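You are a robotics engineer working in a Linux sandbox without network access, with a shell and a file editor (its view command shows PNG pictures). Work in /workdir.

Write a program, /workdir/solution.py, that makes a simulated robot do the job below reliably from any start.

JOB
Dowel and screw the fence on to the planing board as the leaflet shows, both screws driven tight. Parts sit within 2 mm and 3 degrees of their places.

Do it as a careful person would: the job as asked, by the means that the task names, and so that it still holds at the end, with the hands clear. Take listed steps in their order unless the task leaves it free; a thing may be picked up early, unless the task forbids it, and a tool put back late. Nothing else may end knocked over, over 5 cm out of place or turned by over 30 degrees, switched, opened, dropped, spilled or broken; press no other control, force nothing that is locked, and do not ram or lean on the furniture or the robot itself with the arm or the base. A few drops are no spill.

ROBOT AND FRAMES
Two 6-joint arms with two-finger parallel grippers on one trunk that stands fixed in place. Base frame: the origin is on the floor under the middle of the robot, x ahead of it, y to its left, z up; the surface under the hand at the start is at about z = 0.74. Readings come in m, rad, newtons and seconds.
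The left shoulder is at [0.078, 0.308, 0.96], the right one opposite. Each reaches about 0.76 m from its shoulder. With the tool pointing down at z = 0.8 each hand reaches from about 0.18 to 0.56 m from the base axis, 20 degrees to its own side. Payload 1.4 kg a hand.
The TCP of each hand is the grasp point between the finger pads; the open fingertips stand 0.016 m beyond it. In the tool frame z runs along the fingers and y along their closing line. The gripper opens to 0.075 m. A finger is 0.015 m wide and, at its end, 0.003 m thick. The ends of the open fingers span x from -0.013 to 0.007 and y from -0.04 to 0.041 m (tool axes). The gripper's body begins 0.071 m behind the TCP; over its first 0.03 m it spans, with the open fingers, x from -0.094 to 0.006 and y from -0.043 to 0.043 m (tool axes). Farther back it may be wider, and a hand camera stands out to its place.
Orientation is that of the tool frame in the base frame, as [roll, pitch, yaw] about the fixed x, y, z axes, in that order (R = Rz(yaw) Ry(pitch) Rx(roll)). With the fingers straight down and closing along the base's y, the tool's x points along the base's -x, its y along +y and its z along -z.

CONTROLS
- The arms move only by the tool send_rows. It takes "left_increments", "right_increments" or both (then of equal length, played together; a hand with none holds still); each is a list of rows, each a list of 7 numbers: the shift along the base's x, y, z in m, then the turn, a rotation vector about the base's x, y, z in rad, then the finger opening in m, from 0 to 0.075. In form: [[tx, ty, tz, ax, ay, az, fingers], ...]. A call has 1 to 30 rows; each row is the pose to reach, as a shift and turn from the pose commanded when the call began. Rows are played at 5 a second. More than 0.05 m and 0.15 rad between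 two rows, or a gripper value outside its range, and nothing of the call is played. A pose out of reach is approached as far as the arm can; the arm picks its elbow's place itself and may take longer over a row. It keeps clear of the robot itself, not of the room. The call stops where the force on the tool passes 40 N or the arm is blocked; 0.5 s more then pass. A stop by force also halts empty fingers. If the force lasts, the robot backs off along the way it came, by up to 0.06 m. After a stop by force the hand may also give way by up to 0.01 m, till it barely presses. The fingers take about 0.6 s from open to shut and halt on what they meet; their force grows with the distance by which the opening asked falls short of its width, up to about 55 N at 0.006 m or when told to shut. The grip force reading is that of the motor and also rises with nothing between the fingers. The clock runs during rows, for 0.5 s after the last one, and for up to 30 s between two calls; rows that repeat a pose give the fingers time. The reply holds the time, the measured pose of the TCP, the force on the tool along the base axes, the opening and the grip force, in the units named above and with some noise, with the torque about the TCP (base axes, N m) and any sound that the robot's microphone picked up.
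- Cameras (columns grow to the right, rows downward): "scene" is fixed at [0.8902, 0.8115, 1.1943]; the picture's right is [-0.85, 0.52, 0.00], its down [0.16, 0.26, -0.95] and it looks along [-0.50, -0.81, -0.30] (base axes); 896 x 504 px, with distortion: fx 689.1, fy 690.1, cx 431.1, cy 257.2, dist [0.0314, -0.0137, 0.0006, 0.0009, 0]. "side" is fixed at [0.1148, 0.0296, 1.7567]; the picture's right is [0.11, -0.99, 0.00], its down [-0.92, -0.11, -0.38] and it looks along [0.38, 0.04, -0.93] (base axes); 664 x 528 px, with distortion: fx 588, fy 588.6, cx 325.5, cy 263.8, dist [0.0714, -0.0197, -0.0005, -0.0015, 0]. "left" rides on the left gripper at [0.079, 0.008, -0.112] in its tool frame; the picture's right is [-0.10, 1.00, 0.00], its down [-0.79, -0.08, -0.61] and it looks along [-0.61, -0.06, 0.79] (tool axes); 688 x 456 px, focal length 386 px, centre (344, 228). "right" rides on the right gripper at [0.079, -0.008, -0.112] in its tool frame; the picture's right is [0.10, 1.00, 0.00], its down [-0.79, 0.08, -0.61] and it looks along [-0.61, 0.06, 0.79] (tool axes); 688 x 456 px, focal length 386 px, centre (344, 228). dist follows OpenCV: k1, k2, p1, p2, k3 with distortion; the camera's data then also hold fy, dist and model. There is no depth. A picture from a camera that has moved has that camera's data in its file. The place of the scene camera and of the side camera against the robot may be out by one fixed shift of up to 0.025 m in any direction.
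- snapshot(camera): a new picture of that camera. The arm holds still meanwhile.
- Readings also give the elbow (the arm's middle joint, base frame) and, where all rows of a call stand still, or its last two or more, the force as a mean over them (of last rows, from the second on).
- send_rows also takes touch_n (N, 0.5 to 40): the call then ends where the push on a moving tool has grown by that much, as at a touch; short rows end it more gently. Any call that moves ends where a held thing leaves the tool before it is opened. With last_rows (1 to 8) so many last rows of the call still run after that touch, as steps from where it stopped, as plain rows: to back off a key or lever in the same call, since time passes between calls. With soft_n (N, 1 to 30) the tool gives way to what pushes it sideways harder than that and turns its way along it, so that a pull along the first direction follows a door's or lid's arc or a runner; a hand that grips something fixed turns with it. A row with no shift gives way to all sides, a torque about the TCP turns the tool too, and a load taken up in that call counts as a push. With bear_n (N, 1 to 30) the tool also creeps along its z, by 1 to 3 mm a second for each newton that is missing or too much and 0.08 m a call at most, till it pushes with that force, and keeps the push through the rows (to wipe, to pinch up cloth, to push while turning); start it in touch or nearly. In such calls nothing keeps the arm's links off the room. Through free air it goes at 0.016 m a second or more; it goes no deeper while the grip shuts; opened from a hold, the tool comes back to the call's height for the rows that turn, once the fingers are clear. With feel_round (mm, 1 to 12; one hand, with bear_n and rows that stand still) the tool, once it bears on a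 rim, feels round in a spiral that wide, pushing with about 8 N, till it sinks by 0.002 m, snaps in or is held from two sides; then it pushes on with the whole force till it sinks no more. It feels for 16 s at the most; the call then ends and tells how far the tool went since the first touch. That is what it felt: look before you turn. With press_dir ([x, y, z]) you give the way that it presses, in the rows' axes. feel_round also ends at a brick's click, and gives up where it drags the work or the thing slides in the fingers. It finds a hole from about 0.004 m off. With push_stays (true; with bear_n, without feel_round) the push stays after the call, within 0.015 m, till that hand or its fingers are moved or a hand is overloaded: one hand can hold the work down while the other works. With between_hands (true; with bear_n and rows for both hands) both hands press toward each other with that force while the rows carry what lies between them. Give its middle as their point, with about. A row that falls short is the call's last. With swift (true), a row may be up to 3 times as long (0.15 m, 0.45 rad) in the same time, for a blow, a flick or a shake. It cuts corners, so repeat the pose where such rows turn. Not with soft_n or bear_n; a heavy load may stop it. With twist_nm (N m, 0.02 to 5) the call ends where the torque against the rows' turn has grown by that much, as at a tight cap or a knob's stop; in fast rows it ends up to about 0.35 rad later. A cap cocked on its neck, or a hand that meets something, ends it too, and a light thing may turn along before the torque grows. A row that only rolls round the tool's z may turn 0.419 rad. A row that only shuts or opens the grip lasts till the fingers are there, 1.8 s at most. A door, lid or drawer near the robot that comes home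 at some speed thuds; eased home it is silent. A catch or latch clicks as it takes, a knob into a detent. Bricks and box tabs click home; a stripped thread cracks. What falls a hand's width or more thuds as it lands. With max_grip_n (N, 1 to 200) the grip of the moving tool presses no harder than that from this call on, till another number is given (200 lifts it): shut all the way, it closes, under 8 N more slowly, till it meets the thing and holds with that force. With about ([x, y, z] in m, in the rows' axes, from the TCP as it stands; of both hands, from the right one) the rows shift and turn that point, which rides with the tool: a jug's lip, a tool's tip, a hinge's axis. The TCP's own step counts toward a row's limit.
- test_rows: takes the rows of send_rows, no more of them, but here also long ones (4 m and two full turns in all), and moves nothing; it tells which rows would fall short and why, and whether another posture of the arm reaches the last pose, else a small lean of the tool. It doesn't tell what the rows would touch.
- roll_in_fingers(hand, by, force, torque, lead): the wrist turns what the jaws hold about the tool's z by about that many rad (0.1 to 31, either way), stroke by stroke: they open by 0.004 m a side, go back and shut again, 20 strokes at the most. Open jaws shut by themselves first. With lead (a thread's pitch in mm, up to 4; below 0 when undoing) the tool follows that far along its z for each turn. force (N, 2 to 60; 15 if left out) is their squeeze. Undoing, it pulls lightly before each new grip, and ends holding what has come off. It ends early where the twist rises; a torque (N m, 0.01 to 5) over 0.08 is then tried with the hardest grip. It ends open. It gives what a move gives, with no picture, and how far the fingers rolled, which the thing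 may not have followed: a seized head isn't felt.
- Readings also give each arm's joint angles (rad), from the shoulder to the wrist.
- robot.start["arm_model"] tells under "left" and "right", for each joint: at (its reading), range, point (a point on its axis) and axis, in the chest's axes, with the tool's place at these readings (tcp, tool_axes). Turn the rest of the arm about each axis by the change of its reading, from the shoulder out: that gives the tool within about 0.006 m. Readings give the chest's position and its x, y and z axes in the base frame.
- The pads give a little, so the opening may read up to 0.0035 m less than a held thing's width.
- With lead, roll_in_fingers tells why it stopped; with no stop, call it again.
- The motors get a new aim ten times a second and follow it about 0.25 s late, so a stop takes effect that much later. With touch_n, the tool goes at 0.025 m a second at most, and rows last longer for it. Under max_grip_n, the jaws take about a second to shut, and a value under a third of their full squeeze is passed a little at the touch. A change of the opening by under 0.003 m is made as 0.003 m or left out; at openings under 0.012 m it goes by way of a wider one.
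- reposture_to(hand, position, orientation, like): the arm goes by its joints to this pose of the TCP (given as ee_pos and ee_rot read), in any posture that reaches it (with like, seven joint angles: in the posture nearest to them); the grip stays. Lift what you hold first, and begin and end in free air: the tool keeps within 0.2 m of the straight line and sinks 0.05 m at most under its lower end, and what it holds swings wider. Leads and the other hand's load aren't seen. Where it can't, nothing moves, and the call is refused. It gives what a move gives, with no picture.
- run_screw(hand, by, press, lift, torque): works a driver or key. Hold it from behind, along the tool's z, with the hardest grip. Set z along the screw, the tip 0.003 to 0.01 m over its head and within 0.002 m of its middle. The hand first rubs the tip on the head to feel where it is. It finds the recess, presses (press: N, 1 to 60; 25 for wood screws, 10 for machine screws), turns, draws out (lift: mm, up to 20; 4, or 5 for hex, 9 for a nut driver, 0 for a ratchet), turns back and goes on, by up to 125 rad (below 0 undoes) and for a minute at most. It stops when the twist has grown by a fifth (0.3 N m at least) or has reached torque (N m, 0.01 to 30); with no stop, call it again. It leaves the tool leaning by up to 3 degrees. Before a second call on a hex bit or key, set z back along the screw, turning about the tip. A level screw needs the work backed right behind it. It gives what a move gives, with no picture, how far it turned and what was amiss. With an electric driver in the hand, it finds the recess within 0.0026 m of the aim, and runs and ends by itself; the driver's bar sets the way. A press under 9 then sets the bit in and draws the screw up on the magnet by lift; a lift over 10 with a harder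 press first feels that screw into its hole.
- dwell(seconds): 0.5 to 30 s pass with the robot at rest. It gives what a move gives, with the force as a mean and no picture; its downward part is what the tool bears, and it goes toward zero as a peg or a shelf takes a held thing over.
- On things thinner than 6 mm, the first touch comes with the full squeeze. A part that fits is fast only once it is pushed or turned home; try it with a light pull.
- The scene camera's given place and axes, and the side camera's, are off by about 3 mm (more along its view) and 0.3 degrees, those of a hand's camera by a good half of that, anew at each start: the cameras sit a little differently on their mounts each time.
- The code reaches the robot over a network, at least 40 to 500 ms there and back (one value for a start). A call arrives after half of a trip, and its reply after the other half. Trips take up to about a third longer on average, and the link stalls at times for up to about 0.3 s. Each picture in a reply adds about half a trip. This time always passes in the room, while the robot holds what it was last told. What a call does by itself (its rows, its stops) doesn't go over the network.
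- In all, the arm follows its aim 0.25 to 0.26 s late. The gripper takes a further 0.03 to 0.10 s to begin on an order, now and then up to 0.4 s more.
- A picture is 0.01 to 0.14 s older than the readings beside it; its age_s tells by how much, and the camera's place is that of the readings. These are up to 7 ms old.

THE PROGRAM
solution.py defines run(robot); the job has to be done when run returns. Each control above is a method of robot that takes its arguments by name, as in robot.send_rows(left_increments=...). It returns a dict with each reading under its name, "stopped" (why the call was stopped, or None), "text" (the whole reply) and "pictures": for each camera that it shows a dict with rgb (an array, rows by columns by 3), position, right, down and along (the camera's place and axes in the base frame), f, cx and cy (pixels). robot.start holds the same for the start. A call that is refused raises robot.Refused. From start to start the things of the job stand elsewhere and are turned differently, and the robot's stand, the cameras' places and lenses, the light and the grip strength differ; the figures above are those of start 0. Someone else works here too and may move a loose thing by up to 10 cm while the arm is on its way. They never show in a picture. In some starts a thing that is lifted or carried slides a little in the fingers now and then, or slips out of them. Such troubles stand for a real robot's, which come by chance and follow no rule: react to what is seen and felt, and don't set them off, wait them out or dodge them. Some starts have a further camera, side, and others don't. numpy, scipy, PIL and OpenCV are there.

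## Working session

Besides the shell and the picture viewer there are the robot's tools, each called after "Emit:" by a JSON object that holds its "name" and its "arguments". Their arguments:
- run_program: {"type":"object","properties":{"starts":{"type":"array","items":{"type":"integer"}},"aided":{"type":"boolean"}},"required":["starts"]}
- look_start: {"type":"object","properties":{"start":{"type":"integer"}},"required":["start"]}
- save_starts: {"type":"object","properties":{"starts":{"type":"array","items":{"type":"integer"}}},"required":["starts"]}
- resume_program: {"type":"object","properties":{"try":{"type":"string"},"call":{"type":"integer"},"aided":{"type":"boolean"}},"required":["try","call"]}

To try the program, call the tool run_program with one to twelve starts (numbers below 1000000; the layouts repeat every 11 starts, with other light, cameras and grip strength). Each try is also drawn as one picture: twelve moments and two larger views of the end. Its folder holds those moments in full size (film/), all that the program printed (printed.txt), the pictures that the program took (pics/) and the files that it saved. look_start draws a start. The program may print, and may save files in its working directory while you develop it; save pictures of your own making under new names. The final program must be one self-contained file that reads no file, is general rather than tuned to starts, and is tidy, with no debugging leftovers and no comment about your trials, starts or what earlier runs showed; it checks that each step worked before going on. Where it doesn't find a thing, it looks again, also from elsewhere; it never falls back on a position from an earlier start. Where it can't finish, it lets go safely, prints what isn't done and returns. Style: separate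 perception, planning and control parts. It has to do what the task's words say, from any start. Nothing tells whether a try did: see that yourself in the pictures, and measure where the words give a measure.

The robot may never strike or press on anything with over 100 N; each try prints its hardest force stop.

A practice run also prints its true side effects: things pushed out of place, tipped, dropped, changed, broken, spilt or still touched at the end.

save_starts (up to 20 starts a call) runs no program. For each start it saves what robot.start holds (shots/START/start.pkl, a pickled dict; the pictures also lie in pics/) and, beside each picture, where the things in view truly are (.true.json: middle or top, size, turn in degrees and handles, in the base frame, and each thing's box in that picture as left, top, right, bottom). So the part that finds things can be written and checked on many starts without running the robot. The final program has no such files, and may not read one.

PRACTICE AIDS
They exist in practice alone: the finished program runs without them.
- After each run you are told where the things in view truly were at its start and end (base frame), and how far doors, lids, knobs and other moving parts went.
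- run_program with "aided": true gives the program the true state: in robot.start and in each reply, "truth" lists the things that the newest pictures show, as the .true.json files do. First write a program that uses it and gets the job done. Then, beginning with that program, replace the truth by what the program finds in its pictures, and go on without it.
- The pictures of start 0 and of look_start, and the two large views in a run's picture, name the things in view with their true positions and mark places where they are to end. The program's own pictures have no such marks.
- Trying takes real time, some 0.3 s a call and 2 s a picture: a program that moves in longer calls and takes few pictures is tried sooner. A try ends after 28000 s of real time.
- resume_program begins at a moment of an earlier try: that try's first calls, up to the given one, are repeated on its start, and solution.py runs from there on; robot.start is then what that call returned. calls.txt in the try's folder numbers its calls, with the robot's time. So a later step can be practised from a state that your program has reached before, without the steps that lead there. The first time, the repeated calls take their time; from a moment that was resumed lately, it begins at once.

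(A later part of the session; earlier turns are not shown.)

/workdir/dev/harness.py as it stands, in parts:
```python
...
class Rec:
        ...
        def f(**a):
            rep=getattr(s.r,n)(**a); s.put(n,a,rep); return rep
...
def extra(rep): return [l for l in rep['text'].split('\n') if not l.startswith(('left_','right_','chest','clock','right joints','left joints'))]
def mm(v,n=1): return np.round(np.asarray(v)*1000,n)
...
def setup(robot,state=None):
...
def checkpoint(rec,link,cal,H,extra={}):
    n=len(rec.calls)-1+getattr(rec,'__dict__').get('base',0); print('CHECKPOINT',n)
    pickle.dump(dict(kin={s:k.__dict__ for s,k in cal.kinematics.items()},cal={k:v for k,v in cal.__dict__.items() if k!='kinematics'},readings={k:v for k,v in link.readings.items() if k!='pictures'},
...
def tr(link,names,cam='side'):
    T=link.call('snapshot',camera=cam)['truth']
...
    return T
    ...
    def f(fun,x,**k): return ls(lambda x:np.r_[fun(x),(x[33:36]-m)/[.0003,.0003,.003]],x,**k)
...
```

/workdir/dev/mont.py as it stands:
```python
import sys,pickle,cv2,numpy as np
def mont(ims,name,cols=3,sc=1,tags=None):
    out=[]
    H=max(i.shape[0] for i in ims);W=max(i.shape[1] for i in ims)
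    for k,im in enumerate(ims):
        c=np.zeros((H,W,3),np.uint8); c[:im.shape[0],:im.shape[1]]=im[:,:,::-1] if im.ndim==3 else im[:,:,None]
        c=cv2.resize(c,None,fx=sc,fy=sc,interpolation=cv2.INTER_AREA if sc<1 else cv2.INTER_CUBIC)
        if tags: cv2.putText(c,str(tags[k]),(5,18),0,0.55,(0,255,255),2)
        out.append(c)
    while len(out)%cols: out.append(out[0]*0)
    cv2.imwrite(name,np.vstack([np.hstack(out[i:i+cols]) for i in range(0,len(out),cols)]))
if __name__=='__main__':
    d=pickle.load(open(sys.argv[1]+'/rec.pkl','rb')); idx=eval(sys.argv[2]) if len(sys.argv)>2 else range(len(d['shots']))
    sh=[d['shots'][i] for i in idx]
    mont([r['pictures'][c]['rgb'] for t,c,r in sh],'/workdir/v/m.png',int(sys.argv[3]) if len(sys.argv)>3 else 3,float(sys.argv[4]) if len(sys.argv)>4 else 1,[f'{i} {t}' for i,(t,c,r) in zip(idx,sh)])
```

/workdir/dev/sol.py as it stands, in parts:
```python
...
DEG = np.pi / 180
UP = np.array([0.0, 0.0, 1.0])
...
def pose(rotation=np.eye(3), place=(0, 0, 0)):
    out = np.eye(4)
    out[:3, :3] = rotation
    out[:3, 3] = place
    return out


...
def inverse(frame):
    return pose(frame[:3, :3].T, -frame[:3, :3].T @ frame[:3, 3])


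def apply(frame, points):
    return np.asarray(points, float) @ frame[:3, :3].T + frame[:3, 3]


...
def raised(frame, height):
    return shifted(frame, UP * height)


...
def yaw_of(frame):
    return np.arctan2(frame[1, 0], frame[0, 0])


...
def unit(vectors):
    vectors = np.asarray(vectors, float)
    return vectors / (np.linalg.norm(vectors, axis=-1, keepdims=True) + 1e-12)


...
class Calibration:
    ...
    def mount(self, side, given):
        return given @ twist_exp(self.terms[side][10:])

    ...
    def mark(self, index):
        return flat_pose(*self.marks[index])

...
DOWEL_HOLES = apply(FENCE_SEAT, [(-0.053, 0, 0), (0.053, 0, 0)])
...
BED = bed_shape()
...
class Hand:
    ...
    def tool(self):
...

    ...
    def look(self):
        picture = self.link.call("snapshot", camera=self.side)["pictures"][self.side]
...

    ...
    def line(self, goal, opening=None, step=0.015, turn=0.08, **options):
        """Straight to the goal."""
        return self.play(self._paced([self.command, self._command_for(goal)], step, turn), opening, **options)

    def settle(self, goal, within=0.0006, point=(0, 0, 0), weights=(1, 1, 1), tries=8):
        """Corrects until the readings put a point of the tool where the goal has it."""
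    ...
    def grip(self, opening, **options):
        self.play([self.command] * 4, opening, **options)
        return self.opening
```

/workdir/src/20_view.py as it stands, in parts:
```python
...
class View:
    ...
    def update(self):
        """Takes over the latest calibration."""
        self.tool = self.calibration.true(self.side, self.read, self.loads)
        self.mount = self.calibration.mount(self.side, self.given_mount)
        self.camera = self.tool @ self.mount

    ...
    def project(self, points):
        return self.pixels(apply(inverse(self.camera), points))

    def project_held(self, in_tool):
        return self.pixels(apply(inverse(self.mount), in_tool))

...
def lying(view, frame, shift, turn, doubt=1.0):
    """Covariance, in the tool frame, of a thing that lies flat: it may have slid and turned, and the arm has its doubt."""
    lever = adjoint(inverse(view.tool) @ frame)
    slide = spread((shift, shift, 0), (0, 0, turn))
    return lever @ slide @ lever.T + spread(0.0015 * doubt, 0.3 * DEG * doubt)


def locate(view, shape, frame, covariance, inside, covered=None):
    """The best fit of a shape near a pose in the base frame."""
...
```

```bash
cd /workdir; cat src/40_hand.py dev/harness.py dev/build.py dev/off.py dev/log.py dev/e7.py
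```

```text
# =============================================================================
# Control: one arm
# =============================================================================

class Link:
    """The robot's calls, with the latest readings kept."""

    def __init__(self, robot):
        self.robot = robot
        self.readings = dict(robot.start)

    def call(self, name, **arguments):
        reply = getattr(self.robot, name)(**arguments)
        self.readings.update(reply)
        return reply


class Hand:
    """Moves one tool. Goals are true poses in the base frame; the calibration turns them into readings."""

    STIFFNESS = np.array([80.0, 80.0, 80.0, 10.0, 10.0, 10.0])
    TRIM = np.array([0.02, 0.03, 0.03, 0.05, 0.05, 0.05])

    def __init__(self, link, side, kinematics, calibration):
        self.link, self.side, self.arm, self.calibration = link, side, kinematics, calibration
        self.command = self.read
        self.asked = min(self.opening, 0.075)
        self.trim = np.zeros(6)
        self.loads = []

    def _reading(self, name):
        return self.link.readings[f"{self.side}_{name}"]

    @property
    def read(self):
        return pose(Rotation.from_euler("xyz", self._reading("ee_rot")).as_matrix(), self._reading("ee_pos"))

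    @property
    def tool(self):
        return self.calibration.true(self.side, self.read, self.loads)

    @property
    def force(self):
        return np.array(self._reading("ft_force"))

    @property
    def opening(self):
        return self._reading("grip_width")

    def reading_for(self, goal):
        return self.calibration.reading(self.side, goal, self.loads)

    def room(self, goal):
        return min(self.arm.room(goal) + 0.01, self.arm.room(self.reading_for(goal)))

    def look(self):
        picture = self.link.call("snapshot", camera=self.side)["pictures"][self.side]
        return View(picture, self.side, self.read, self.opening, self.calibration, self.loads)

    def play(self, commands, opening=None, **options):
        """Sends commanded poses as rows. Tells whether they all ran; if not, the command is taken from the readings."""
        if opening is not None:
            self.asked = opening
        while commands:
            rows = [[*difference(command, self.command), self.asked] for command in commands[:30]]
            count = next((k for k, row in enumerate(rows) if norm(row[3:6]) > 2.4), len(rows))
            self.reply = self.link.call("send_rows", **{f"{self.side}_increments": np.array(rows[:count]).tolist()}, **options)
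            self.command, commands = commands[count - 1], commands[count:]
            cut = bool(self.reply["stopped"]) or "out of reach" in self.reply["text"]
            if cut or "bear_n" in options:
                self.command = self.read
                return not cut
        return True

    def _command_for(self, goal):
        """The command that holds the tool at the goal under its loads: the joints are springs."""
        q = self.arm.joints(self.reading_for(goal))
        return self.arm.forward(q + self.trim - self.arm.load_torques(q, self.loads) / self.STIFFNESS)

    @staticmethod
    def _paced(path, step, turn):
        """Rows along a dense path, easing in and out."""
        cost = np.r_[0, np.cumsum([max(d / step, a / turn) + 1e-9 for d, a in map(gap, path, path[1:])])]
        count = int(np.ceil(cost[-1] + min(2.0, cost[-1])))
        speed = np.minimum(1, np.minimum(np.arange(count) + 0.7, np.arange(count)[::-1] + 0.3) / 2)
        marks = np.interp(np.cumsum(speed) / speed.sum() * cost[-1], cost, np.arange(len(path)))
        pieces = np.minimum(marks.astype(int), len(path) - 2)
        return [blend(path[k], path[k + 1], mark - k) for k, mark in zip(pieces, marks)]

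    def follow(self, goals, opening=None, step=0.035, turn=0.125):
        """Runs through a dense path of true poses."""
        self.trim = np.zeros(6)
        return self.play(self._paced([self.command] + [self._command_for(goal) for goal in goals], step, turn), opening)

    def line(self, goal, opening=None, step=0.015, turn=0.08, **options):
        """Straight to the goal."""
        return self.play(self._paced([self.command, self._command_for(goal)], step, turn), opening, **options)

    def settle(self, goal, within=0.0006, point=(0, 0, 0), weights=(1, 1, 1), tries=8):
        """Corrects until the readings put a point of the tool where the goal has it."""
        for attempt in range(tries + 1):
            miss = norm(weights * (apply(goal, point) - apply(self.tool, point)))
            if miss < within and gap(self.tool, goal)[1] < 0.4 * DEG + 4 * within:
                return True
            if attempt < tries:
                error = self.arm.joints(self.reading_for(goal)) - self.arm.joints(self.read)
                self.trim = np.clip(self.trim + 0.85 * error, -self.TRIM, self.TRIM)
                self.line(goal)
        return miss < 2 * within

    def nudge(self, shift, step=0.01, hold=0, **options):
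        """Shifts the command itself, as in contact."""
        count = max(1, int(np.ceil(norm(shift) / step)))
        rows = [shifted(self.command, np.multiply(shift, (k + 1) / count)) for k in range(count)]
        return self.play(rows + rows[-1:] * hold, **options)

    def grip(self, opening, **options):
        self.play([self.command] * 4, opening, **options)
        return self.opening
import pickle,time,os,traceback
np.set_printoptions(precision=4,suppress=True,linewidth=170)
class Rec:
    def __init__(s,robot): s.r=robot; s.start=robot.start; s.Refused=robot.Refused; s.calls=[]; s.f=open('log.pkl','wb'); s.put('start',{},robot.start)
    def put(s,n,a,rep):
        r={k:v for k,v in rep.items() if k!='pictures'}
        r['pictures']={c:{**p,'rgb':cv2.imencode('.png',p['rgb'],[cv2.IMWRITE_PNG_COMPRESSION,1])[1]} for c,p in rep.get('pictures',{}).items()}
        pickle.dump((n,a,r),s.f); s.f.flush(); s.calls.append(n)
    def __getattr__(s,n):
        def f(**a):
            rep=getattr(s.r,n)(**a); s.put(n,a,rep); return rep
        return f
def extra(rep): return [l for l in rep['text'].split('\n') if not l.startswith(('left_','right_','chest','clock','right joints','left joints'))]
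def mm(v,n=1): return np.round(np.asarray(v)*1000,n)
def dg(v,n=2): return np.round(np.asarray(v)/DEG,n)
def truth(link,name,cam='side'):
    return [t for t in link.call('snapshot',camera=cam)['truth'] if t['name'].startswith(name)]
def setup(robot,state=None):
    rec=Rec(robot); link=Link(rec)
    if state is None:
        kin={s:Kinematics(robot.start['arm_model'][s],robot.start['chest position']) for s in ('left','right')}
        cal=Calibration(kin); H={s:Hand(link,s,kin[s],cal) for s in kin}; return rec,link,cal,H,{}
    S=pickle.load(open(state,'rb')); kin={}; rec.base=int(state.split('state')[-1][:-4])
    for s in S['kin']: kin[s]=Kinematics.__new__(Kinematics); kin[s].__dict__=S['kin'][s]
    cal=Calibration(kin); cal.__dict__.update(S['cal']); link.readings={**S['readings'],**robot.start}; H={s:Hand(link,s,kin[s],cal) for s in kin}
    for s in H: H[s].__dict__.update(S['hands'][s])
    return rec,link,cal,H,S['extra']
def checkpoint(rec,link,cal,H,extra={}):
    n=len(rec.calls)-1+getattr(rec,'__dict__').get('base',0); print('CHECKPOINT',n)
    pickle.dump(dict(kin={s:k.__dict__ for s,k in cal.kinematics.items()},cal={k:v for k,v in cal.__dict__.items() if k!='kinematics'},readings={k:v for k,v in link.readings.items() if k!='pictures'},
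       hands={s:{k:getattr(h,k) for k in ('command','asked','trim','loads')} for s,h in H.items()},extra=extra),open(f'state{n}.pkl','wb'))
def jmove(h,goal,opening=None):
    a,b=h.arm.joints(h.tool),h.arm.joints(goal)
    if h.room(goal)<0: print('NO ROOM',h.room(goal))
    ok=h.follow([h.arm.forward(a+(b-a)*t) for t in np.linspace(0,1,12)[1:]],opening)
    if not ok: print('CUT',extra(h.reply))
def see_bed(h,cal,first=False):
    v=h.look(); X=inverse(v.tool)@cal.mark(0)
    n=sum(s[0]==h.side for s in cal.sightings)
    C=spread(.01,3*DEG) if n==0 else spread(.004,1*DEG)
    X=align_roughly(v,BED,X,C,v.wood*1.-v.bench)
    f=fit_shape(v,BED,X,C,v.wood); e=twist_log(f.in_tool@inverse(inverse(v.tool)@cal.mark(0)))
    print('bed',h.side,f.matched,f.expected,round(f.scatter,2),mm(e[:3]),dg(e[3:]))
    if f.share>.6: cal.add(v,0,f)
    return v,f
def calibrate(robot,link,cal,H,left=False):
    t=[t for t in robot.start['truth'] if 'bed' in t['name']][0]
    B=flat_pose(*t['centre'][:2],(t['yaw']-90)*DEG); cal.new_mark(B); pin(cal,B); c=raised(B,.024)[:3,3]
    for s,L in (('right',[(0,0,0,.33),(10,25,0,.27),(50,-10,10,.26),(105,-30,0,.22),(-30,10,0,.26)]),('left',[(-30,5,0,.33),(-60,25,0,.3),(-20,10,-15,.3)] if left else [])):
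        for yaw,tilt,side,d in L:
            R=aim(yaw*DEG,tilt*DEG,side*DEG); p=c-d*R@[-.42,0,.907]-R@[.079,0,-.112]
            while H[s].room(pose(R,p))<.01: p[:2]+=unit((H[s].arm.base-p)[:2])*.01
            jmove(H[s],pose(R,p),.075); see_bed(H[s],cal)
        if left and s=='right': jmove(H[s],pose(aim(0,10*DEG),[.32,-.33,.98]))
    print('bed mark',cal.marks[0],'true',t['centre'],t['yaw'])

def tr(link,names,cam='side'):
    T=link.call('snapshot',camera=cam)['truth']
    print('  T',' | '.join(f"{t['name'][-6:]} {t.get('pivot',t['centre'])} y{t.get('yaw',t.get('now'))} t{t.get('tilt',t.get('axis'))}" for t in T if any(n in t['name'] for n in names)))
    return T
def st(h,tag=''):
    print(tag,'tcp',mm(h.tool[:3,3]),'F',h.force,'M',np.array(h._reading('moment')),'w',mm(h.opening),h._reading('grasp_force'),extra(h.link.readings))
def viewpose(h,c,yaw,tilt,side,d,axis=(-.42,0,.907)):
    R=aim(yaw*DEG,tilt*DEG,side*DEG); p=c-d*R@axis-R@[.079,0,-.112]
    while h.room(pose(R,p))<.01: p[:2]+=unit((h.arm.base-p)[:2])*.01
    return pose(R,p)

def pin(cal,B):
    ls=least_squares; m=np.r_[B[:2,3],yaw_of(B)]
    def f(fun,x,**k): return ls(lambda x:np.r_[fun(x),(x[33:36]-m)/[.0003,.0003,.003]],x,**k)
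    globals()['least_squares']=f
def lead(h): return h.arm.joints(h.command)-h.arm.joints(h.read)
TIPS=np.array([[.0065,0,.017],[-.002,0,.017]])
def pinch(R,p):
    """lowest fingertip corner at p"""
    c=TIPS[np.argmin((TIPS@R.T)[:,2])]; return pose(R,np.array(p)-R@c),c
def land(h,g,c,F=2):
    h.line(raised(g,.003)); h.settle(raised(g,.003),.0008,c); h.loads=[(UP*F,c)]; h.line(g,step=.004); print('  landed',mm(apply(h.tool,c)-apply(g,c)),h.force)
import glob,sys
src=''.join(open(f).read() for f in sorted(glob.glob('/workdir/src/*.py')))
open('/workdir/dev/sol.py','w').write(src)
if len(sys.argv)>1 and sys.argv[1]=='final': open('/workdir/solution.py','w').write(src)
elif len(sys.argv)>1:
    open('/workdir/solution.py','w').write(src+'\n'+open('/workdir/dev/harness.py').read()+'\n'+open(sys.argv[1]).read())
import sys,pickle; sys.path.insert(0,'/workdir/dev')
from sol import *; from log import load,pic,last; from mont import mont
import sol
np.set_printoptions(precision=4,suppress=True,linewidth=170)
def mm(v,n=1): return np.round(np.asarray(v)*1000,n)
def dg(v,n=2): return np.round(np.asarray(v)/DEG,n)
def getcal(state):
    S=pickle.load(open(state,'rb')); kin={}
    for s in S['kin']: kin[s]=Kinematics.__new__(Kinematics); kin[s].__dict__=S['kin'][s]
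    cal=Calibration(kin); cal.__dict__.update(S['cal']); return cal,S
def views(run,cal,R=None,loads={}):
    R=dict(R or {}); out={}
    for i,(n,a,r) in enumerate(load(run)):
        R.update(r)
        if n=='snapshot' and a['camera'] in ('left','right'):
            s=a['camera']; rd=pose(Rotation.from_euler('xyz',R[s+'_ee_rot']).as_matrix(),R[s+'_ee_pos'])
            out[i]=(lambda p=r['pictures'][s],s=s,rd=rd,w=R[s+'_grip_width']: View(pic(p),s,rd,w,cal))
    return out
def paint(v):
    im=v.rgb.copy()*.45
    for m,c in ((v.bench,(0,90,0)),(v.wood,(130,120,0)),(v.walnut,(140,0,0)),(v.floor,(0,0,130)),(v.gripper,(60,0,60))): im[m]+=c
    return im.clip(0,255).astype(np.uint8)
def dots(im,px,c,s=1):
    for p in np.reshape(px,(-1,2)):
        if np.all(np.abs(p)<3000): cv2.circle(im,tuple(np.round((p+.5)*s*8-4).astype(int)),8,c,-1,cv2.LINE_AA,3)
    return im
def rgb(v,s=1): return cv2.resize(v.rgb.astype(np.uint8),None,fx=s,fy=s,interpolation=cv2.INTER_CUBIC)
def show(ims,cols=2,scale=1,labels=None): mont(ims,'/workdir/v/m.png',cols,scale,labels or [str(i) for i in range(len(ims))])
import os,sys,pickle,cv2,numpy as np,glob
sys.path.insert(0,'/workdir/dev')
from mont import mont
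def load(path):
    out=[];f=open(path+'/log.pkl','rb')
    while True:
        try: out.append(pickle.load(f))
        except EOFError: return out
def pic(p): return {**p,'rgb':cv2.imdecode(p['rgb'],1)}
def last(k=1): return sorted(glob.glob('/workdir/runs/*'))[-k]
if __name__=='__main__':
    path=sys.argv[1] if sys.argv[1]!='-' else last()
    L=load(path); sh=[(i,a['camera'],r['pictures'][a['camera']]) for i,(n,a,r) in enumerate(L) if n=='snapshot' and a['camera'] in os.environ.get('CAM','left right')]
    print(path,' '.join(f'{i}{c[0:2]}' for i,c,p in sh))
    sel=eval(sys.argv[2]); sh=sh[sel] if isinstance(sel,slice) else [s for s in sh if s[0] in sel]
    crop=eval(sys.argv[5]) if len(sys.argv)>5 else (0,0,999,999)
    mont([pic(p)['rgb'][crop[1]:crop[3],crop[0]:crop[2]] for i,c,p in sh],'/workdir/v/m.png',int(sys.argv[3]),float(sys.argv[4]),[f'{i}{c}' for i,c,p in sh])
def run(robot):
    rec,link,cal,H,_=setup(robot); h=H['right']; l=H['left']
    jmove(l,pose(aim(0,5*DEG),[.30,.38,.99]),0.0)
    jmove(h,pose(aim(15*DEG,-8*DEG),[.33,-.18,.99]),0.0); v=h.look()
    fits=[locate(v,BED,c@pose(rot_z(t)),lying(v,c,.008,3*DEG,4),v.wood) for c in search_box([v],lambda v:v.wood,BED_SIZE,2) for t in (0,np.pi)]
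    print([(f.matched,f.expected) for f in fits]); f=max(fits,key=lambda f:f.matched*f.share)
    cal.add(v,cal.new_mark(f.world),f); c=raised(cal.mark(0),.024)[:3,3]
    def see(h,g):
        jmove(h,g); v=h.look(); n=sum(s[0]==h.side for s in cal.sightings)
        f=locate(v,BED,cal.mark(0),lying(v,cal.mark(0),.001,.2*DEG,8 if n==0 else 3),v.wood); print(h.side[0],f.matched,f.expected,round(f.scatter,2),end=' | ')
        if f.share>.6 and f.matched>50: cal.add(v,0,f)
    see(h,pose(aim(-20*DEG,8*DEG),[.32,-.24,.99]))
    see(h,viewpose(h,c+[0,.05,0],55,-10,10,.30))
    see(h,viewpose(h,c+[-.04,0,0],105,-25,0,.26))
    see(h,viewpose(h,c+[.08,.08,0],25,15,0,.30))
    see(h,viewpose(h,c+[-.06,0,0],5,30,-5,.22))
    jmove(h,pose(aim(0,10*DEG),[.30,-.38,.99]))
    see(l,pose(aim(-35*DEG,-5*DEG),[.34,.13,.99]))
    see(l,viewpose(l,c,-65,20,0,.3))
    see(l,viewpose(l,c+[.1,.12,0],-20,10,-12,.3))
    see(l,pose(aim(-80*DEG,-15*DEG),[.46,.12,.93]))
    see(l,pose(aim(0,-5*DEG),[.42,.15,.96]))
    print(cal.marks[0]); checkpoint(rec,link,cal,H)
```

View /workdir/start0/pics/000_side.png

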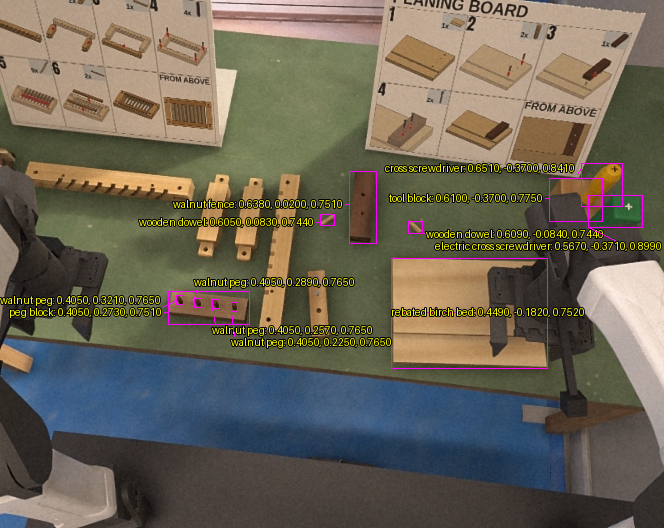

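View /workdir/start0/pics/000_scene.png

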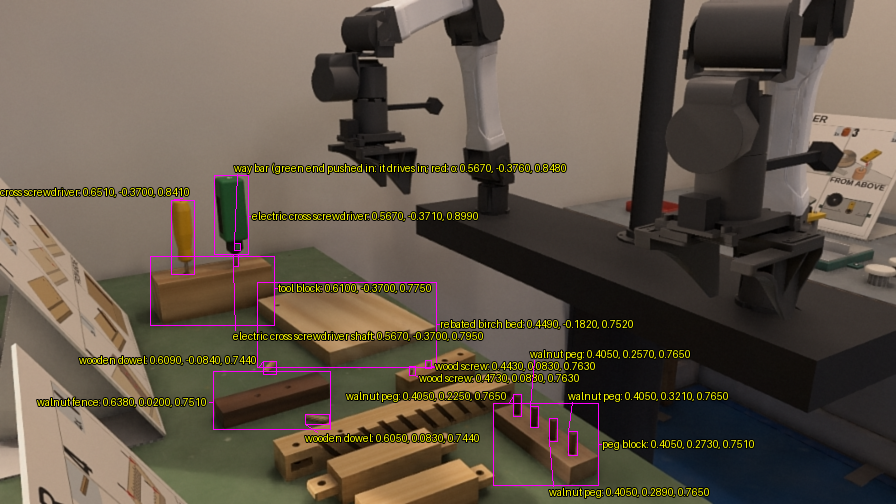

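```bash
cd /workdir; python3 dev/log.py runs/018_start0 "slice(0,11)" 3 0.75; ls shots/0 shots/0/pics; cat shots/0/pics/*side*.true.json | head -c 3500; for k in $(seq 0 19); do ls shots/$k/pics | grep -c side; done | tr '\n' ' '
```

```text
runs/018_start0 3ri 5ri 7ri 9ri 11ri 13ri 16le 18le 20le 22le 24le
shots/0:
pics
start.pkl

shots/0/pics:
000_left.json
000_left.png
000_left.true.json
000_right.json
000_right.png
000_right.true.json
000_scene.json
000_scene.png
000_scene.true.json
000_side.json
000_side.png
000_side.true.json
{"time_s": 0.0, "things": [{"name": "rebated birch bed", "centre": [0.449, -0.182, 0.752], "size": [0.26, 0.19, 0.024], "yaw": 95.0, "tilt": 180, "foot_top_z": [0.74, 0.764], "box": [391, 258, 547, 368]}, {"name": "walnut fence", "centre": [0.638, 0.02, 0.751], "size": [0.14, 0.04, 0.022], "yaw": -179.0, "tilt": 0, "foot_top_z": [0.74, 0.762], "box": [349, 171, 376, 243]}, {"name": "wooden dowel", "centre": [0.609, -0.084, 0.744], "size": [0.008, 0.008, 0.03], "yaw": 139.0, "tilt": 90, "foot_top_z": [0.74, 0.748], "box": [408, 221, 422, 233]}, {"name": "wooden dowel", "centre": [0.605, 0.083, 0.744], "size": [0.008, 0.008, 0.03], "yaw": 42.0, "tilt": 90, "foot_top_z": [0.74, 0.748], "box": [320, 214, 334, 225]}, {"name": "wood screw", "centre": [0.443, 0.083, 0.763], "size": [0.008, 0.008, 0.036], "yaw": 11.0, "tilt": 2, "foot_top_z": [0.745, 0.781]}, {"name": "wood screw", "centre": [0.473, 0.088, 0.763], "size": [0.008, 0.008, 0.036], "yaw": 11.0, "tilt": 2, "foot_top_z": [0.745, 0.781]}, {"name": "walnut peg", "centre": [0.405, 0.321, 0.765], "size": [0.008, 0.008, 0.041], "yaw": 90.0, "tilt": 0, "foot_top_z": [0.745, 0.786], "box": [176, 295, 183, 304]}, {"name": "walnut peg", "centre": [0.405, 0.289, 0.765], "size": [0.008, 0.008, 0.041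], "yaw": 90.0, "tilt": 0, "foot_top_z": [0.745, 0.786], "box": [194, 298, 201, 307]}, {"name": "walnut peg", "centre": [0.405, 0.257, 0.765], "size": [0.008, 0.008, 0.041], "yaw": 90.0, "tilt": 0, "foot_top_z": [0.745, 0.786], "box": [212, 299, 219, 308]}, {"name": "peg block", "centre": [0.405, 0.273, 0.751], "size": [0.136, 0.04, 0.022], "yaw": -90.0, "tilt": 0, "foot_top_z": [0.74, 0.762], "box": [168, 291, 249, 324]}, {"name": "electric cross screwdriver", "centre": [0.567, -0.371, 0.899], "size": [0.042, 0.042, 0.134], "yaw": 0.0, "tilt": 0, "foot_top_z": [0.832, 0.966], "box": [588, 195, 642, 227]}, {"name": "walnut peg", "centre": [0.405, 0.225, 0.765], "size": [0.008, 0.008, 0.041], "yaw": 90.0, "tilt": 0, "foot_top_z": [0.745, 0.786], "box": [231, 302, 237, 311]}, {"name": "way bar (green end pushed in: it drives in; red: o", "centre": [0.567, -0.376, 0.848], "moves": "slides", "axis": [0.0, -1.0, -0.01], "now": 0.005, "shut_open": [-0.005, 0.005]}, {"name": "electric cross screwdriver shaft", "centre": [0.567, -0.37, 0.795], "moves": "turns", "axis": [0.0, -0.01, 1.0], "pivot": [0.568, -0.37, 0.746], "now": 0.0, "shut_open": [0.0, 360.0]}, {"name": "cross screwdriver", "centre": [0.651, -0.37, 0.841], "size": [0.032, 0.028, 0.19], "yaw": 0.0, "tilt": 1, "foot_top_z": [0.746, 0.936], "box": [581, 163, 622, 206]}, {"name": "tool block", "centre": [0.61, -0.37, 0.775], "size": [0.19, 0.07, 0.07], "yaw": 0.0, "tilt": 0, "foot_top_z": [0.74, 0.81], "box": [549, 178, 602, 221]}]}3 3 3 3 3 3 3 3 3 3 3 3 3 3 3 3 3 3 3 3 
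```

View /workdir/v/m.png

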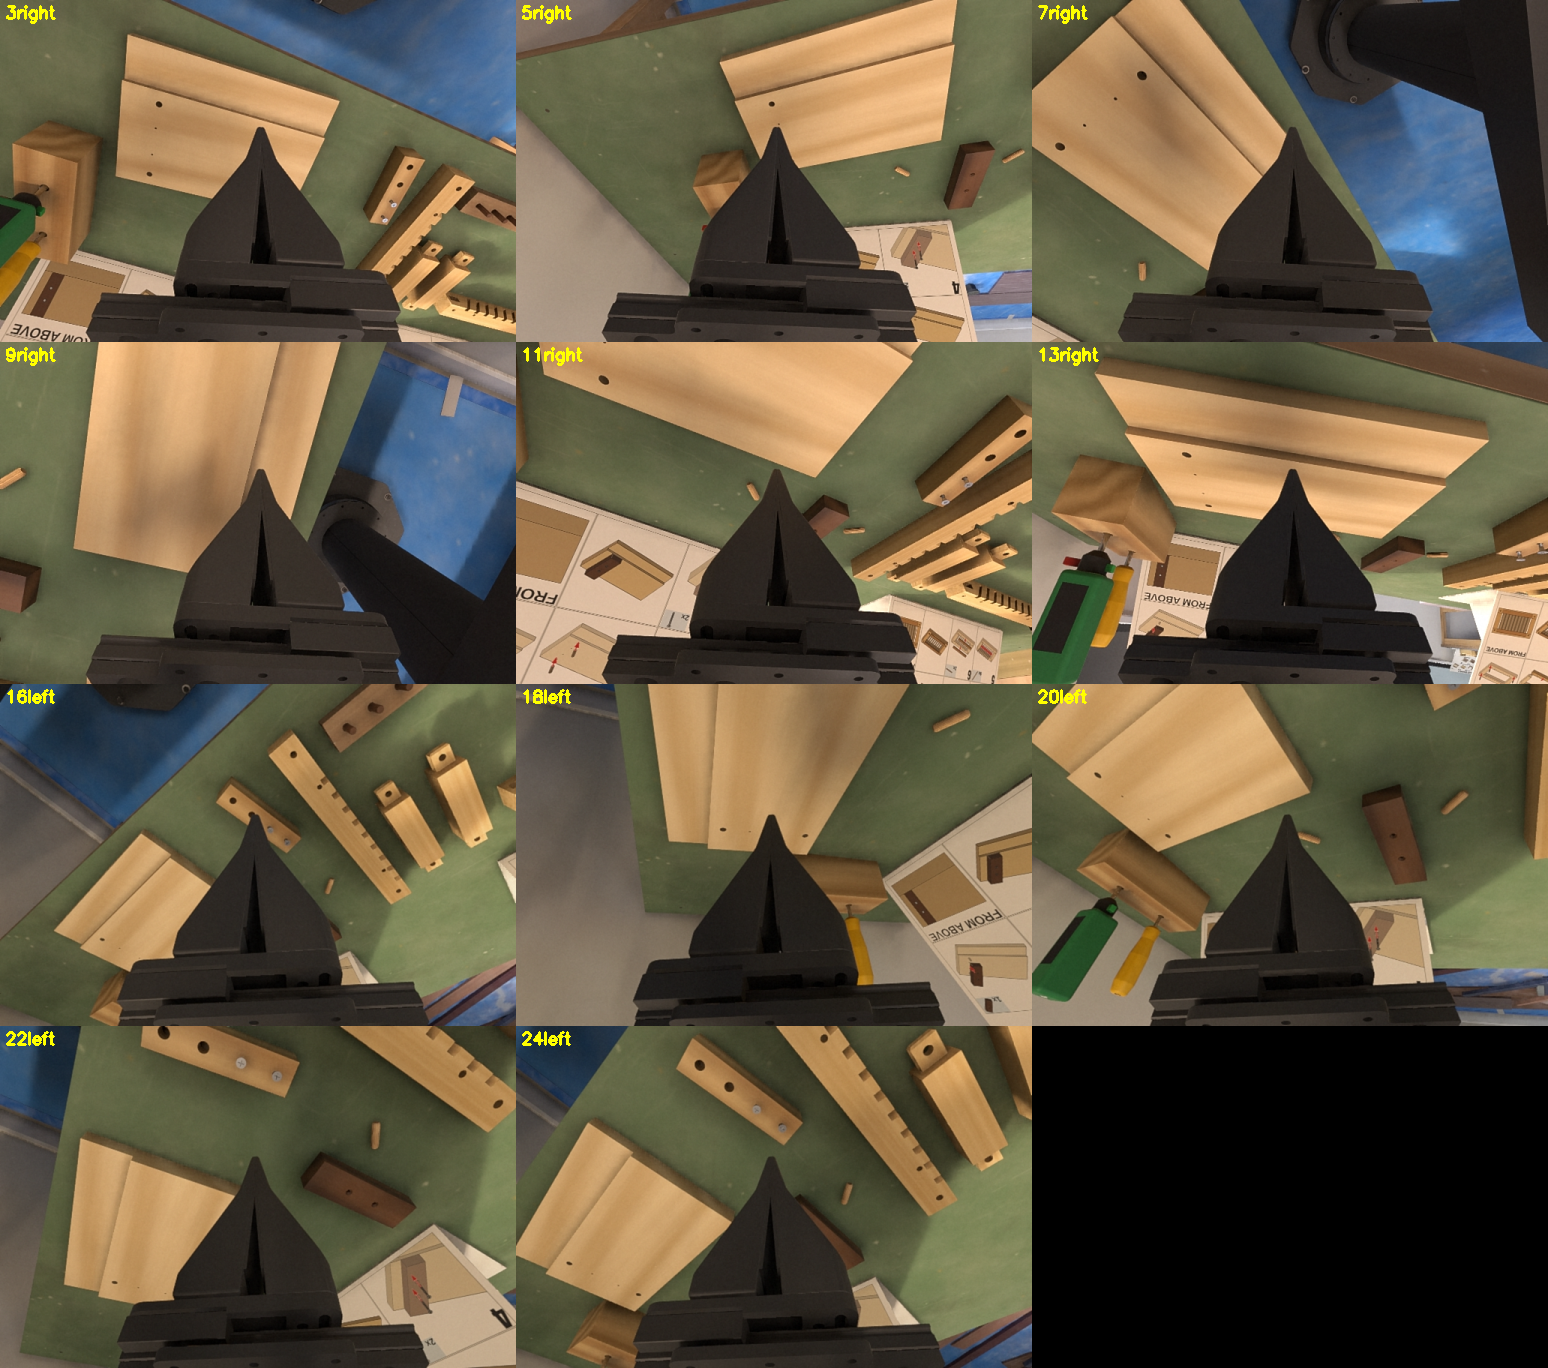

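```bash
cd /workdir; cat dev/e6.py; echo ------; cat dev/e5.py; echo -----; ls runs; tail -25 runs/016_start0/printed.txt; ls runs/016_start0 runs/017*; tail -30 runs/017*/printed.txt
```

```text
def run(robot):
    rec,link,cal,H,X=setup(robot,'/workdir/runs/016_start0/state94.pkl'); h=H['right']; l=H['left']; B=cal.mark(0); by=yaw_of(B)
    g=X['g']; D=X['dowel']; v,f=see_bed(h,cal); P=apply(h.tool@f.in_tool,DOWEL_HOLES[1]); print(v.project_held(apply(D,[[-.015,0,0],[.015,0,0]])),v.project(P), mm(cal.terms['right'][10:13]))
    rear=apply(inverse(v.mount),apply(D,[-.015,0,0])); rear[:2]=(np.array([348.7,177.8])-v.centre)/v.focal*rear[2]; rear=apply(v.mount,rear); print(mm(rear),mm(apply(D,[-.015,0,0])))
    tip=rear+.03*D[:3,0]; g=pose(g[:3,:3],P-g[:3,:3]@tip)
    h.line(raised(g,.006)); h.settle(raised(g,.004),.0005,tip); h.look()
    for F in (0,2,4,7,10,14,18):
        h.loads=[(UP*F,tip)]; h.line(raised(g,min(0,apply(h.tool,tip)[2]-P[2]))); print(F,mm(apply(h.tool,tip)-P),h.force,mm(h.opening),extra(h.reply)); h.look(); tr(link,['dowel'],'scene')
    h.loads=[]; g=h.tool; h.line(g); h.grip(.02); h.line(raised(g,.05)); h.look(); tr(link,['dowel'],'scene'); X['P']=P
    checkpoint(rec,link,cal,H,X)
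------
def run(robot):
    rec,link,cal,H,X=setup(robot,'/workdir/runs/012_start0/state89.pkl'); h=H['right']; l=H['left']; tip=X['tip']; W=(np.array([0,0,-3.2]),np.zeros(3)); h.loads=[W]
    R0=rot_z(-35*DEG)@h.tool[:3,:3]
    def at(p): return pose(R0,np.array(p)-R0@tip)
    P=apply(cal.mark(0),PILOT_HOLES[0]); print(P)
    jmove(h,raised(h.tool,.02)); jmove(h,at(P+[0,0,.06])); jmove(l,viewpose(l,P+[0,0,.02],-60,45,0,.22,(-.6,0,.8)))
    g=at(P+[0,0,.042]); h.line(g); h.settle(g,.0005,tip)
    T=tr(link,['shaft','wood screw'],'scene'); l.look()
    s=min([t for t in T if 'wood screw' in t['name']],key=lambda t:t['centre'][1]); sh=[t for t in T if 'shaft' in t['name']][0]
    tip=apply(inverse(h.tool),np.array(s['centre'])-.018*np.array(sh['axis'])); X['tip2']=tip
    g=at(P+[0,0,.004]); h.line(g); h.settle(g,.0005,tip); l.look(); tr(link,['shaft','wood screw'],'scene')
    checkpoint(rec,link,cal,H,X)
    for z in (.001,-.002):
        g=at(P+[0,0,z]); h.line(g,step=.003); print(z,mm(apply(h.tool,tip))); l.look()
    for F in (3,6,9,12,16,20,20,25):
        h.loads=[W,(UP*F,tip)]; g=at([*P[:2],apply(h.tool,tip)[2]-.001]); h.line(g,step=.02); print(F,mm(apply(h.tool,tip)),dg(difference(h.tool,g)[3:]),h.force,h._reading('moment'),link.readings['clock'],extra(h.reply)); l.look(); tr(link,['shaft','wood screw','bed'],'scene')
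    h.loads=[W]; h.line(g)
    h.line(raised(g,.03)); l.look(); tr(link,['shaft','wood screw','bed'],'scene')
-----
002_start0
003_start13
003_start6
003_start9
004_start0
005_start0
006_start0
007_start0
008_start0
009_start0
010_start0
011_start0
012_start0
013_start0
014_start0
015_start0
016_start0
017_start0
018_start0
018_start1
018_start10
018_start2
018_start3
018_start4
018_start5
018_start6
018_start7
018_start8
018_start9
  T wooden dowel [0.534, -0.262, 0.78] y81.0 t0 | wooden dowel [0.605, 0.083, 0.744] y42.0 t90
[ 0.5351 -0.2526  0.764 ]
CHECKPOINT 94
0 [-0.5 -0.2  2.4] [-0.24 -0.01 -0.21] [-1.6 -0.1  1.2] 6.5 []
  T wooden dowel [0.534, -0.263, 0.779] y81.0 t0 | wooden dowel [0.605, 0.083, 0.744] y42.0 t90
2 [-0.2  1.3  2.5] [-0.2  -0.14 -0.07] [0.9 0.9 4. ] 6.5 []
  T wooden dowel [0.534, -0.263, 0.779] y80.0 t0 | wooden dowel [0.605, 0.083, 0.744] y42.0 t90
4 [-0.4 -0.   1.9] [-0.13  0.03 -0.35] [-1.1 -0.2  4.5] 6.5 []
  T wooden dowel [0.534, -0.263, 0.779] y80.0 t0 | wooden dowel [0.605, 0.083, 0.744] y42.0 t90
7 [ 0.  -0.3  1.7] [-0.05  0.09 -0.34] [-1.6 -1.2  7.1] 6.5 []
  T wooden dowel [0.534, -0.263, 0.779] y80.0 t0 | wooden dowel [0.605, 0.083, 0.744] y42.0 t90
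10 [0.4 0.4 2.3] [ 0.02 -0.15 -0.25] [ 2.1  2.  11.4] 6.5 []
  T wooden dowel [0.534, -0.263, 0.779] y80.0 t0 | wooden dowel [0.605, 0.083, 0.744] y42.0 t90
14 [0.3 0.7 1.9] [-0.05 -0.08 -0.26] [ 0.  -0.9 15. ] 6.5 []
  T wooden dowel [0.534, -0.263, 0.779] y80.0 t0 | wooden dowel [0.605, 0.083, 0.744] y42.0 t90
  T wooden dowel [0.533, -0.249, 0.768] y5.0 t90 | wooden dowel [0.605, 0.083, 0.744] y42.0 t90
CHECKPOINT 117
runs/016_start0:
calls.txt
film
film.png
log.pkl
pics
printed.txt
solution.py
state117.pkl
state94.pkl

runs/017_start0:
calls.txt
film
film.png
log.pkl
pics
printed.txt
solution.py
state131.pkl
bed right 58 124 0.23 [1.4 0.9 4.7] [ 1.41 -4.23  0.33]
[[349.9975 180.9118]
 [344.9238 182.5825]] [343.4711 180.5542] [-1.6  1.2  1. ]
[10.2 -0.5  4.3] [9.4 0.  3.6]
0 [ 0.6 -0.2  5.2] [-3.1  0.9  5. ] 6.5 []
  T  dowel [0.534, -0.262, 0.779] y81.0 t0 |  dowel [0.605, 0.083, 0.744] y42.0 t90
2 [0.7 0.  4.6] [0.7 1.5 6. ] 6.5 []
  T  dowel [0.534, -0.262, 0.779] y81.0 t0 |  dowel [0.605, 0.083, 0.744] y42.0 t90
4 [0.5 0.2 4.6] [1.1 2.1 9. ] 6.5 []
  T  dowel [0.534, -0.263, 0.779] y81.0 t0 |  dowel [0.605, 0.083, 0.744] y42.0 t90
7 [ 0.8 -0.2  4.6] [-1.6  0.9 11.8] 6.5 []
  T  dowel [0.534, -0.263, 0.779] y81.0 t0 |  dowel [0.605, 0.083, 0.744] y42.0 t90
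10 [ 1.  -0.2  4.8] [-1.9  0.2 14.5] 6.5 []
  T  dowel [0.534, -0.263, 0.779] y81.0 t0 |  dowel [0.605, 0.083, 0.744] y42.0 t90
14 [ 0.7 -0.2  4.6] [-1.1  0.6 18.6] 6.5 []
  T  dowel [0.534, -0.263, 0.779] y81.0 t1 |  dowel [0.605, 0.083, 0.744] y42.0 t90
18 [ 1.  -0.4  4.9] [-0.7  0.6 22.6] 6.5 []
  T  dowel [0.534, -0.263, 0.779] y81.0 t1 |  dowel [0.605, 0.083, 0.744] y42.0 t90
  T  dowel [0.531, -0.249, 0.768] y5.0 t90 |  dowel [0.605, 0.083, 0.744] y42.0 t90
CHECKPOINT 131
```

```bash
cd /workdir; python3 dev/log.py runs/016_start0 "slice(-6,None)" 3 0.75
```

```text
runs/016_start0 7ri 10ri 13ri 16ri 19ri 22ri 25ri 30ri
```

View /workdir/v/m.png

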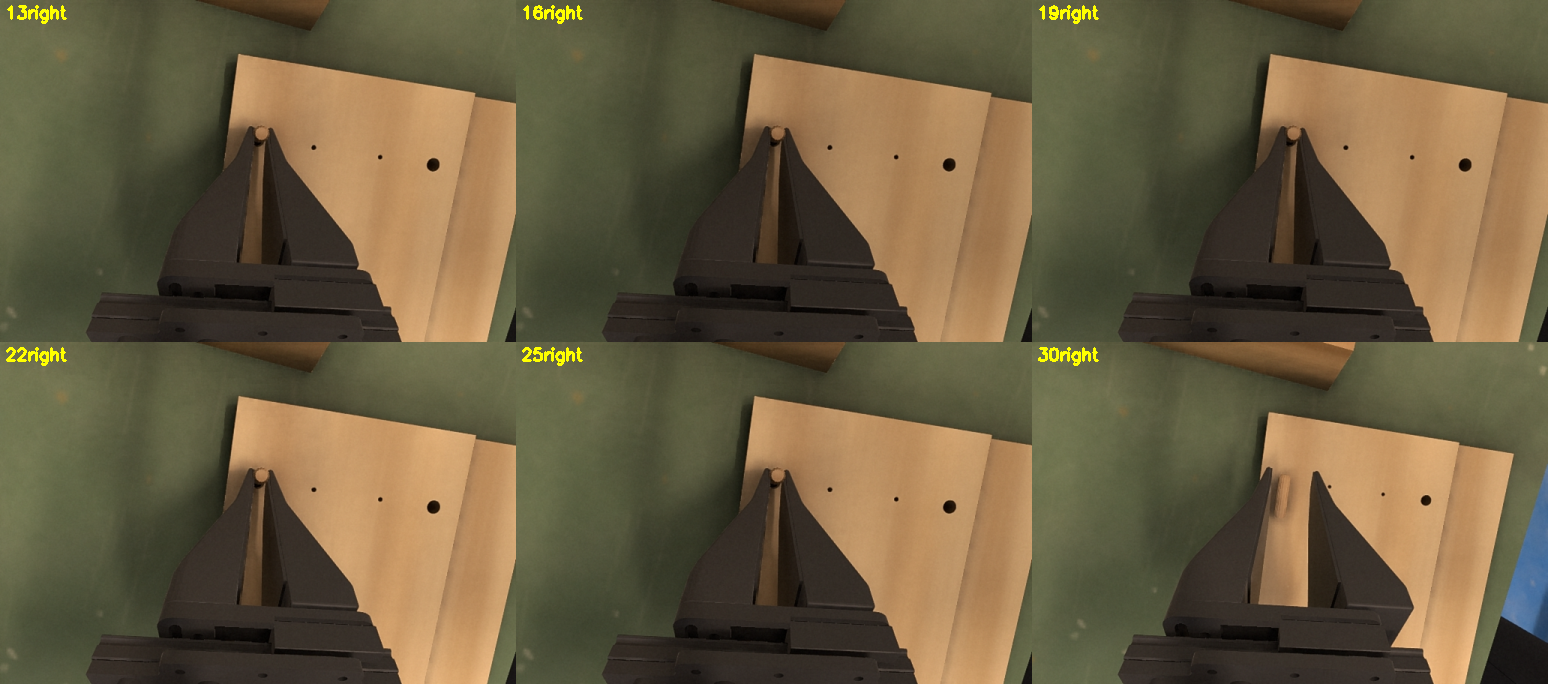

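```bash
cd /workdir; cat > dev/e8.py <<'EOF'
def run(robot):
    rec,link,cal,H,X=setup(robot,'/workdir/runs/016_start0/state94.pkl'); h=H['right']; l=H['left']; B=cal.mark(0); by=yaw_of(B)
    g=X['g']; D=X['dowel']
    def hole():
        v=h.look(); f=locate(v,BED,cal.mark(0),lying(v,cal.mark(0),.003,1*DEG,2),v.wood); P=apply(f.world,DOWEL_HOLES[1]); print(f.matched,f.expected,round(f.scatter,2),mm(P),v.project(P)); return v,P
    v,P=hole()
    rear=apply(inverse(v.mount),apply(D,[-.015,0,0])); rear[:2]=(np.array([348.7,177.8])-v.centre)/v.focal*rear[2]; rear=apply(v.mount,rear); print(mm(rear),mm(apply(D,[-.015,0,0])))
    tip=rear+.03*unit(rear-v.mount[:3,3]); print('axis',h.tool[:3,:3]@unit(tip-rear),h.tool[:3,:3]@D[:3,0]); tip=rear+.03*D[:3,0]; print(v.project_held(tip))
    for k in range(2):
        g=pose(g[:3,:3],P-g[:3,:3]@tip); h.line(raised(g,.008)); h.settle(raised(g,.008),.0004,tip); v,P=hole()
    g=pose(g[:3,:3],P-g[:3,:3]@tip); h.line(raised(g,.003)); h.settle(raised(g,.003),.0004,tip); hole()
    X.update(P=P,tip=tip,g=g); checkpoint(rec,link,cal,H,X)
    for F in (0,2,4,7,10,14,18):
        h.loads=[(UP*F,tip)]; h.line(raised(g,min(0,apply(h.tool,tip)[2]-P[2]))); print(F,mm(apply(h.tool,tip)-P),h.force,mm(h.opening),extra(h.reply)); tr(link,['dowel'],'scene')
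    h.look(); h.loads=[]; g=h.tool; h.line(g); h.grip(.02); h.line(raised(g,.05)); h.look(); tr(link,['dowel'],'scene')
    checkpoint(rec,link,cal,H,X)
EOF
python3 dev/build.py dev/e8.py
```

```text
(no output)
```

Emit:
{"name": "resume_program", "arguments": {"try": "016_start0", "call": 94, "aided": true}}

```text
start 0: the program ran to its end; ended at 197 s after 51 calls; force stops 0; side effects: none; picture: runs/019_start0/film.png
truly, at the start (base frame, m): rebated birch bed middle [0.449, -0.182, 0.752], turned 95.0 degrees; walnut fence middle [0.638, 0.02, 0.751], turned -179.0 degrees; wooden dowel middle [0.609, -0.084, 0.744], turned 139.0 degrees; wooden dowel middle [0.605, 0.083, 0.744], turned 42.0 degrees; wood screw middle [0.443, 0.083, 0.763], turned 11.0 degrees; wood screw middle [0.473, 0.088, 0.763], turned 11.0 degrees; walnut peg middle [0.405, 0.321, 0.765], turned 90.0 degrees; walnut peg middle [0.405, 0.289, 0.765], turned 90.0 degrees; walnut peg middle [0.405, 0.257, 0.765], turned 90.0 degrees; peg block middle [0.405, 0.273, 0.751], turned -90.0 degrees; electric cross screwdriver middle [0.567, -0.371, 0.899], turned 0.0 degrees; walnut peg middle [0.405, 0.225, 0.765], turned 90.0 degrees; way bar (green end pushed in: it drives in; red: o middle [0.567, -0.376, 0.848], slid to 0.005 (shut -0.005, open 0.005); electric cross screwdriver shaft middle [0.567, -0.37, 0.795], turned to 0.0 degrees (shut 0.0, open 360.0); cross screwdriver middle [0.651, -0.37, 0.841], turned 0.0 degrees; tool block middle [0.61, -0.37, 0.775], turned 0.0 degrees
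truly, at the end (base frame, m): rebated birch bed middle [0.448, -0.182, 0.752], turned 95.0 degrees; walnut fence middle [0.638, 0.02, 0.751], turned -179.0 degrees; wooden dowel middle [0.533, -0.26, 0.769], turned 80.0 degrees; wooden dowel middle [0.605, 0.083, 0.744], turned 42.0 degrees; wood screw middle [0.443, 0.083, 0.763], turned 11.0 degrees; wood screw middle [0.473, 0.088, 0.763], turned 11.0 degrees; electric cross screwdriver shaft middle [0.567, -0.37, 0.795], turned to 0.0 degrees (shut 0.0, open 360.0); way bar (green end pushed in: it drives in; red: o middle [0.567, -0.376, 0.848], slid to 0.005 (shut -0.005, open 0.005); electric cross screwdriver middle [0.567, -0.371, 0.899], turned 0.0 degrees; tool block middle [0.61, -0.37, 0.775], turned 0.0 degrees; cross screwdriver middle [0.651, -0.37, 0.841], turned 0.0 degrees; walnut peg middle [0.405, 0.321, 0.765], turned 90.0 degrees; walnut peg middle [0.405, 0.289, 0.765], turned 90.0 degrees; walnut peg middle [0.405, 0.257, 0.765], turned 90.0 degrees; peg block middle [0.405, 0.273, 0.751], turned -90.0 degrees; walnut peg middle [0.405, 0.225, 0.765], turned 90.0 degrees
truly, parts that move: way bar (green end pushed in: it drives in; red: o slides from -5 (shut) to 5 (open) mm: 5 at the start, 5 to 5 on the way, 5 at the end; electric cross screwdriver shaft turns from 0 (shut) to 360 (open) degrees: 0 at the start, 0 to 0 on the way, 0 at the end
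111 113 0.1 [ 534.9 -251.6  764.1] [343.5914 185.3874]
[10.1 -0.5  4.2] [9.4 0.  3.6]
axis [-0.055  -0.0431 -0.9976] [ 0.0027  0.0042 -1.    ]
[343.8749 180.0409]
117 118 0.07 [ 534.9 -252.   763.9] [344.4542 181.0965]
118 123 0.08 [ 535.2 -251.2  764.2] [340.2732 181.8688]
114 116 0.07 [ 534.7 -250.8  764. ] [342.4538 181.9781]
CHECKPOINT 125
0 [0.3 0.1 3. ] [-1.1 -1.1 -0.4] 6.5 []
  T  dowel [0.534, -0.261, 0.78] y80.0 t0 |  dowel [0.605, 0.083, 0.744] y42.0 t90
2 [ 0.2  0.1 -0.7] [1.7 0.6 2.4] 6.5 []
  T  dowel [0.534, -0.26, 0.776] y80.0 t1 |  dowel [0.605, 0.083, 0.744] y42.0 t90
4 [-0.6  1.5 -3.3] [1.7 0.2 1.7] 6.5 []
  T  dowel [0.532, -0.258, 0.777] y80.0 t1 |  dowel [0.605, 0.083, 0.744] y42.0 t90
7 [-0.1  1.4 -6.6] [-1.4 -0.4  5.3] 6.5 []
  T  dowel [0.533, -0.26, 0.773] y80.0 t1 |  dowel [0.605, 0.083, 0.744] y42.0 t90
10 [ 0.1  1.7 -6.6] [0.2 0.5 8.2] 6.5 []
  T  dowel [0.533, -0.26, 0.773] y80.0 t0 |  dowel [0.605, 0.083, 0.744] y42.0 t90
14 [ 0.2  2.3 -8.9] [-1.4 -1.3 12. ] 6.5 []
  T  dowel [0.533, -0.26, 0.771] y80.0 t0 |  dowel [0.605, 0.083, 0.744] y42.0 t90
18 [  0.4   2.3 -10.4] [ 1.8  1.1 16.3] 6.5 []
  T  dowel [0.533, -0.26, 0.769] y80.0 t0 |  dowel [0.605, 0.083, 0.744] y42.0 t90
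  T  dowel [0.533, -0.26, 0.769] y80.0 t0 |  dowel [0.605, 0.083, 0.744] y42.0 t90
CHECKPOINT 145
```

```bash
cd /workdir; cat > dev/e8.py <<'EOF'
def run(robot):
    rec,link,cal,H,X=setup(robot,'/workdir/runs/019_start0/state145.pkl'); h=H['right']; l=H['left']; B=cal.mark(0); by=yaw_of(B)
    g=X['g']; P=X['P']; tip=X['tip']
    g=raised(g,-.010+.009); h.line(raised(g,.01)); h.settle(g,.0006,tip); h.look(); print(h.grip(0.0)); g=h.tool
    for F in (0,5,10,14,18,22,26,30):
        h.loads=[(UP*F,tip*.6)]; h.line(raised(g,min(0,h.tool[2,3]-g[2,3]))); print(F,mm(h.tool[:3,3]-g[:3,3]),h.force,mm(h.opening),extra(h.reply)); tr(link,['dowel'],'scene')
    h.look(); h.loads=[]; g=h.tool; h.line(g); h.grip(.02); h.line(raised(g,.05)); h.look(); tr(link,['dowel'],'scene')
    checkpoint(rec,link,cal,H,X)
EOF
python3 dev/build.py dev/e8.py
```

```text
(no output)
```

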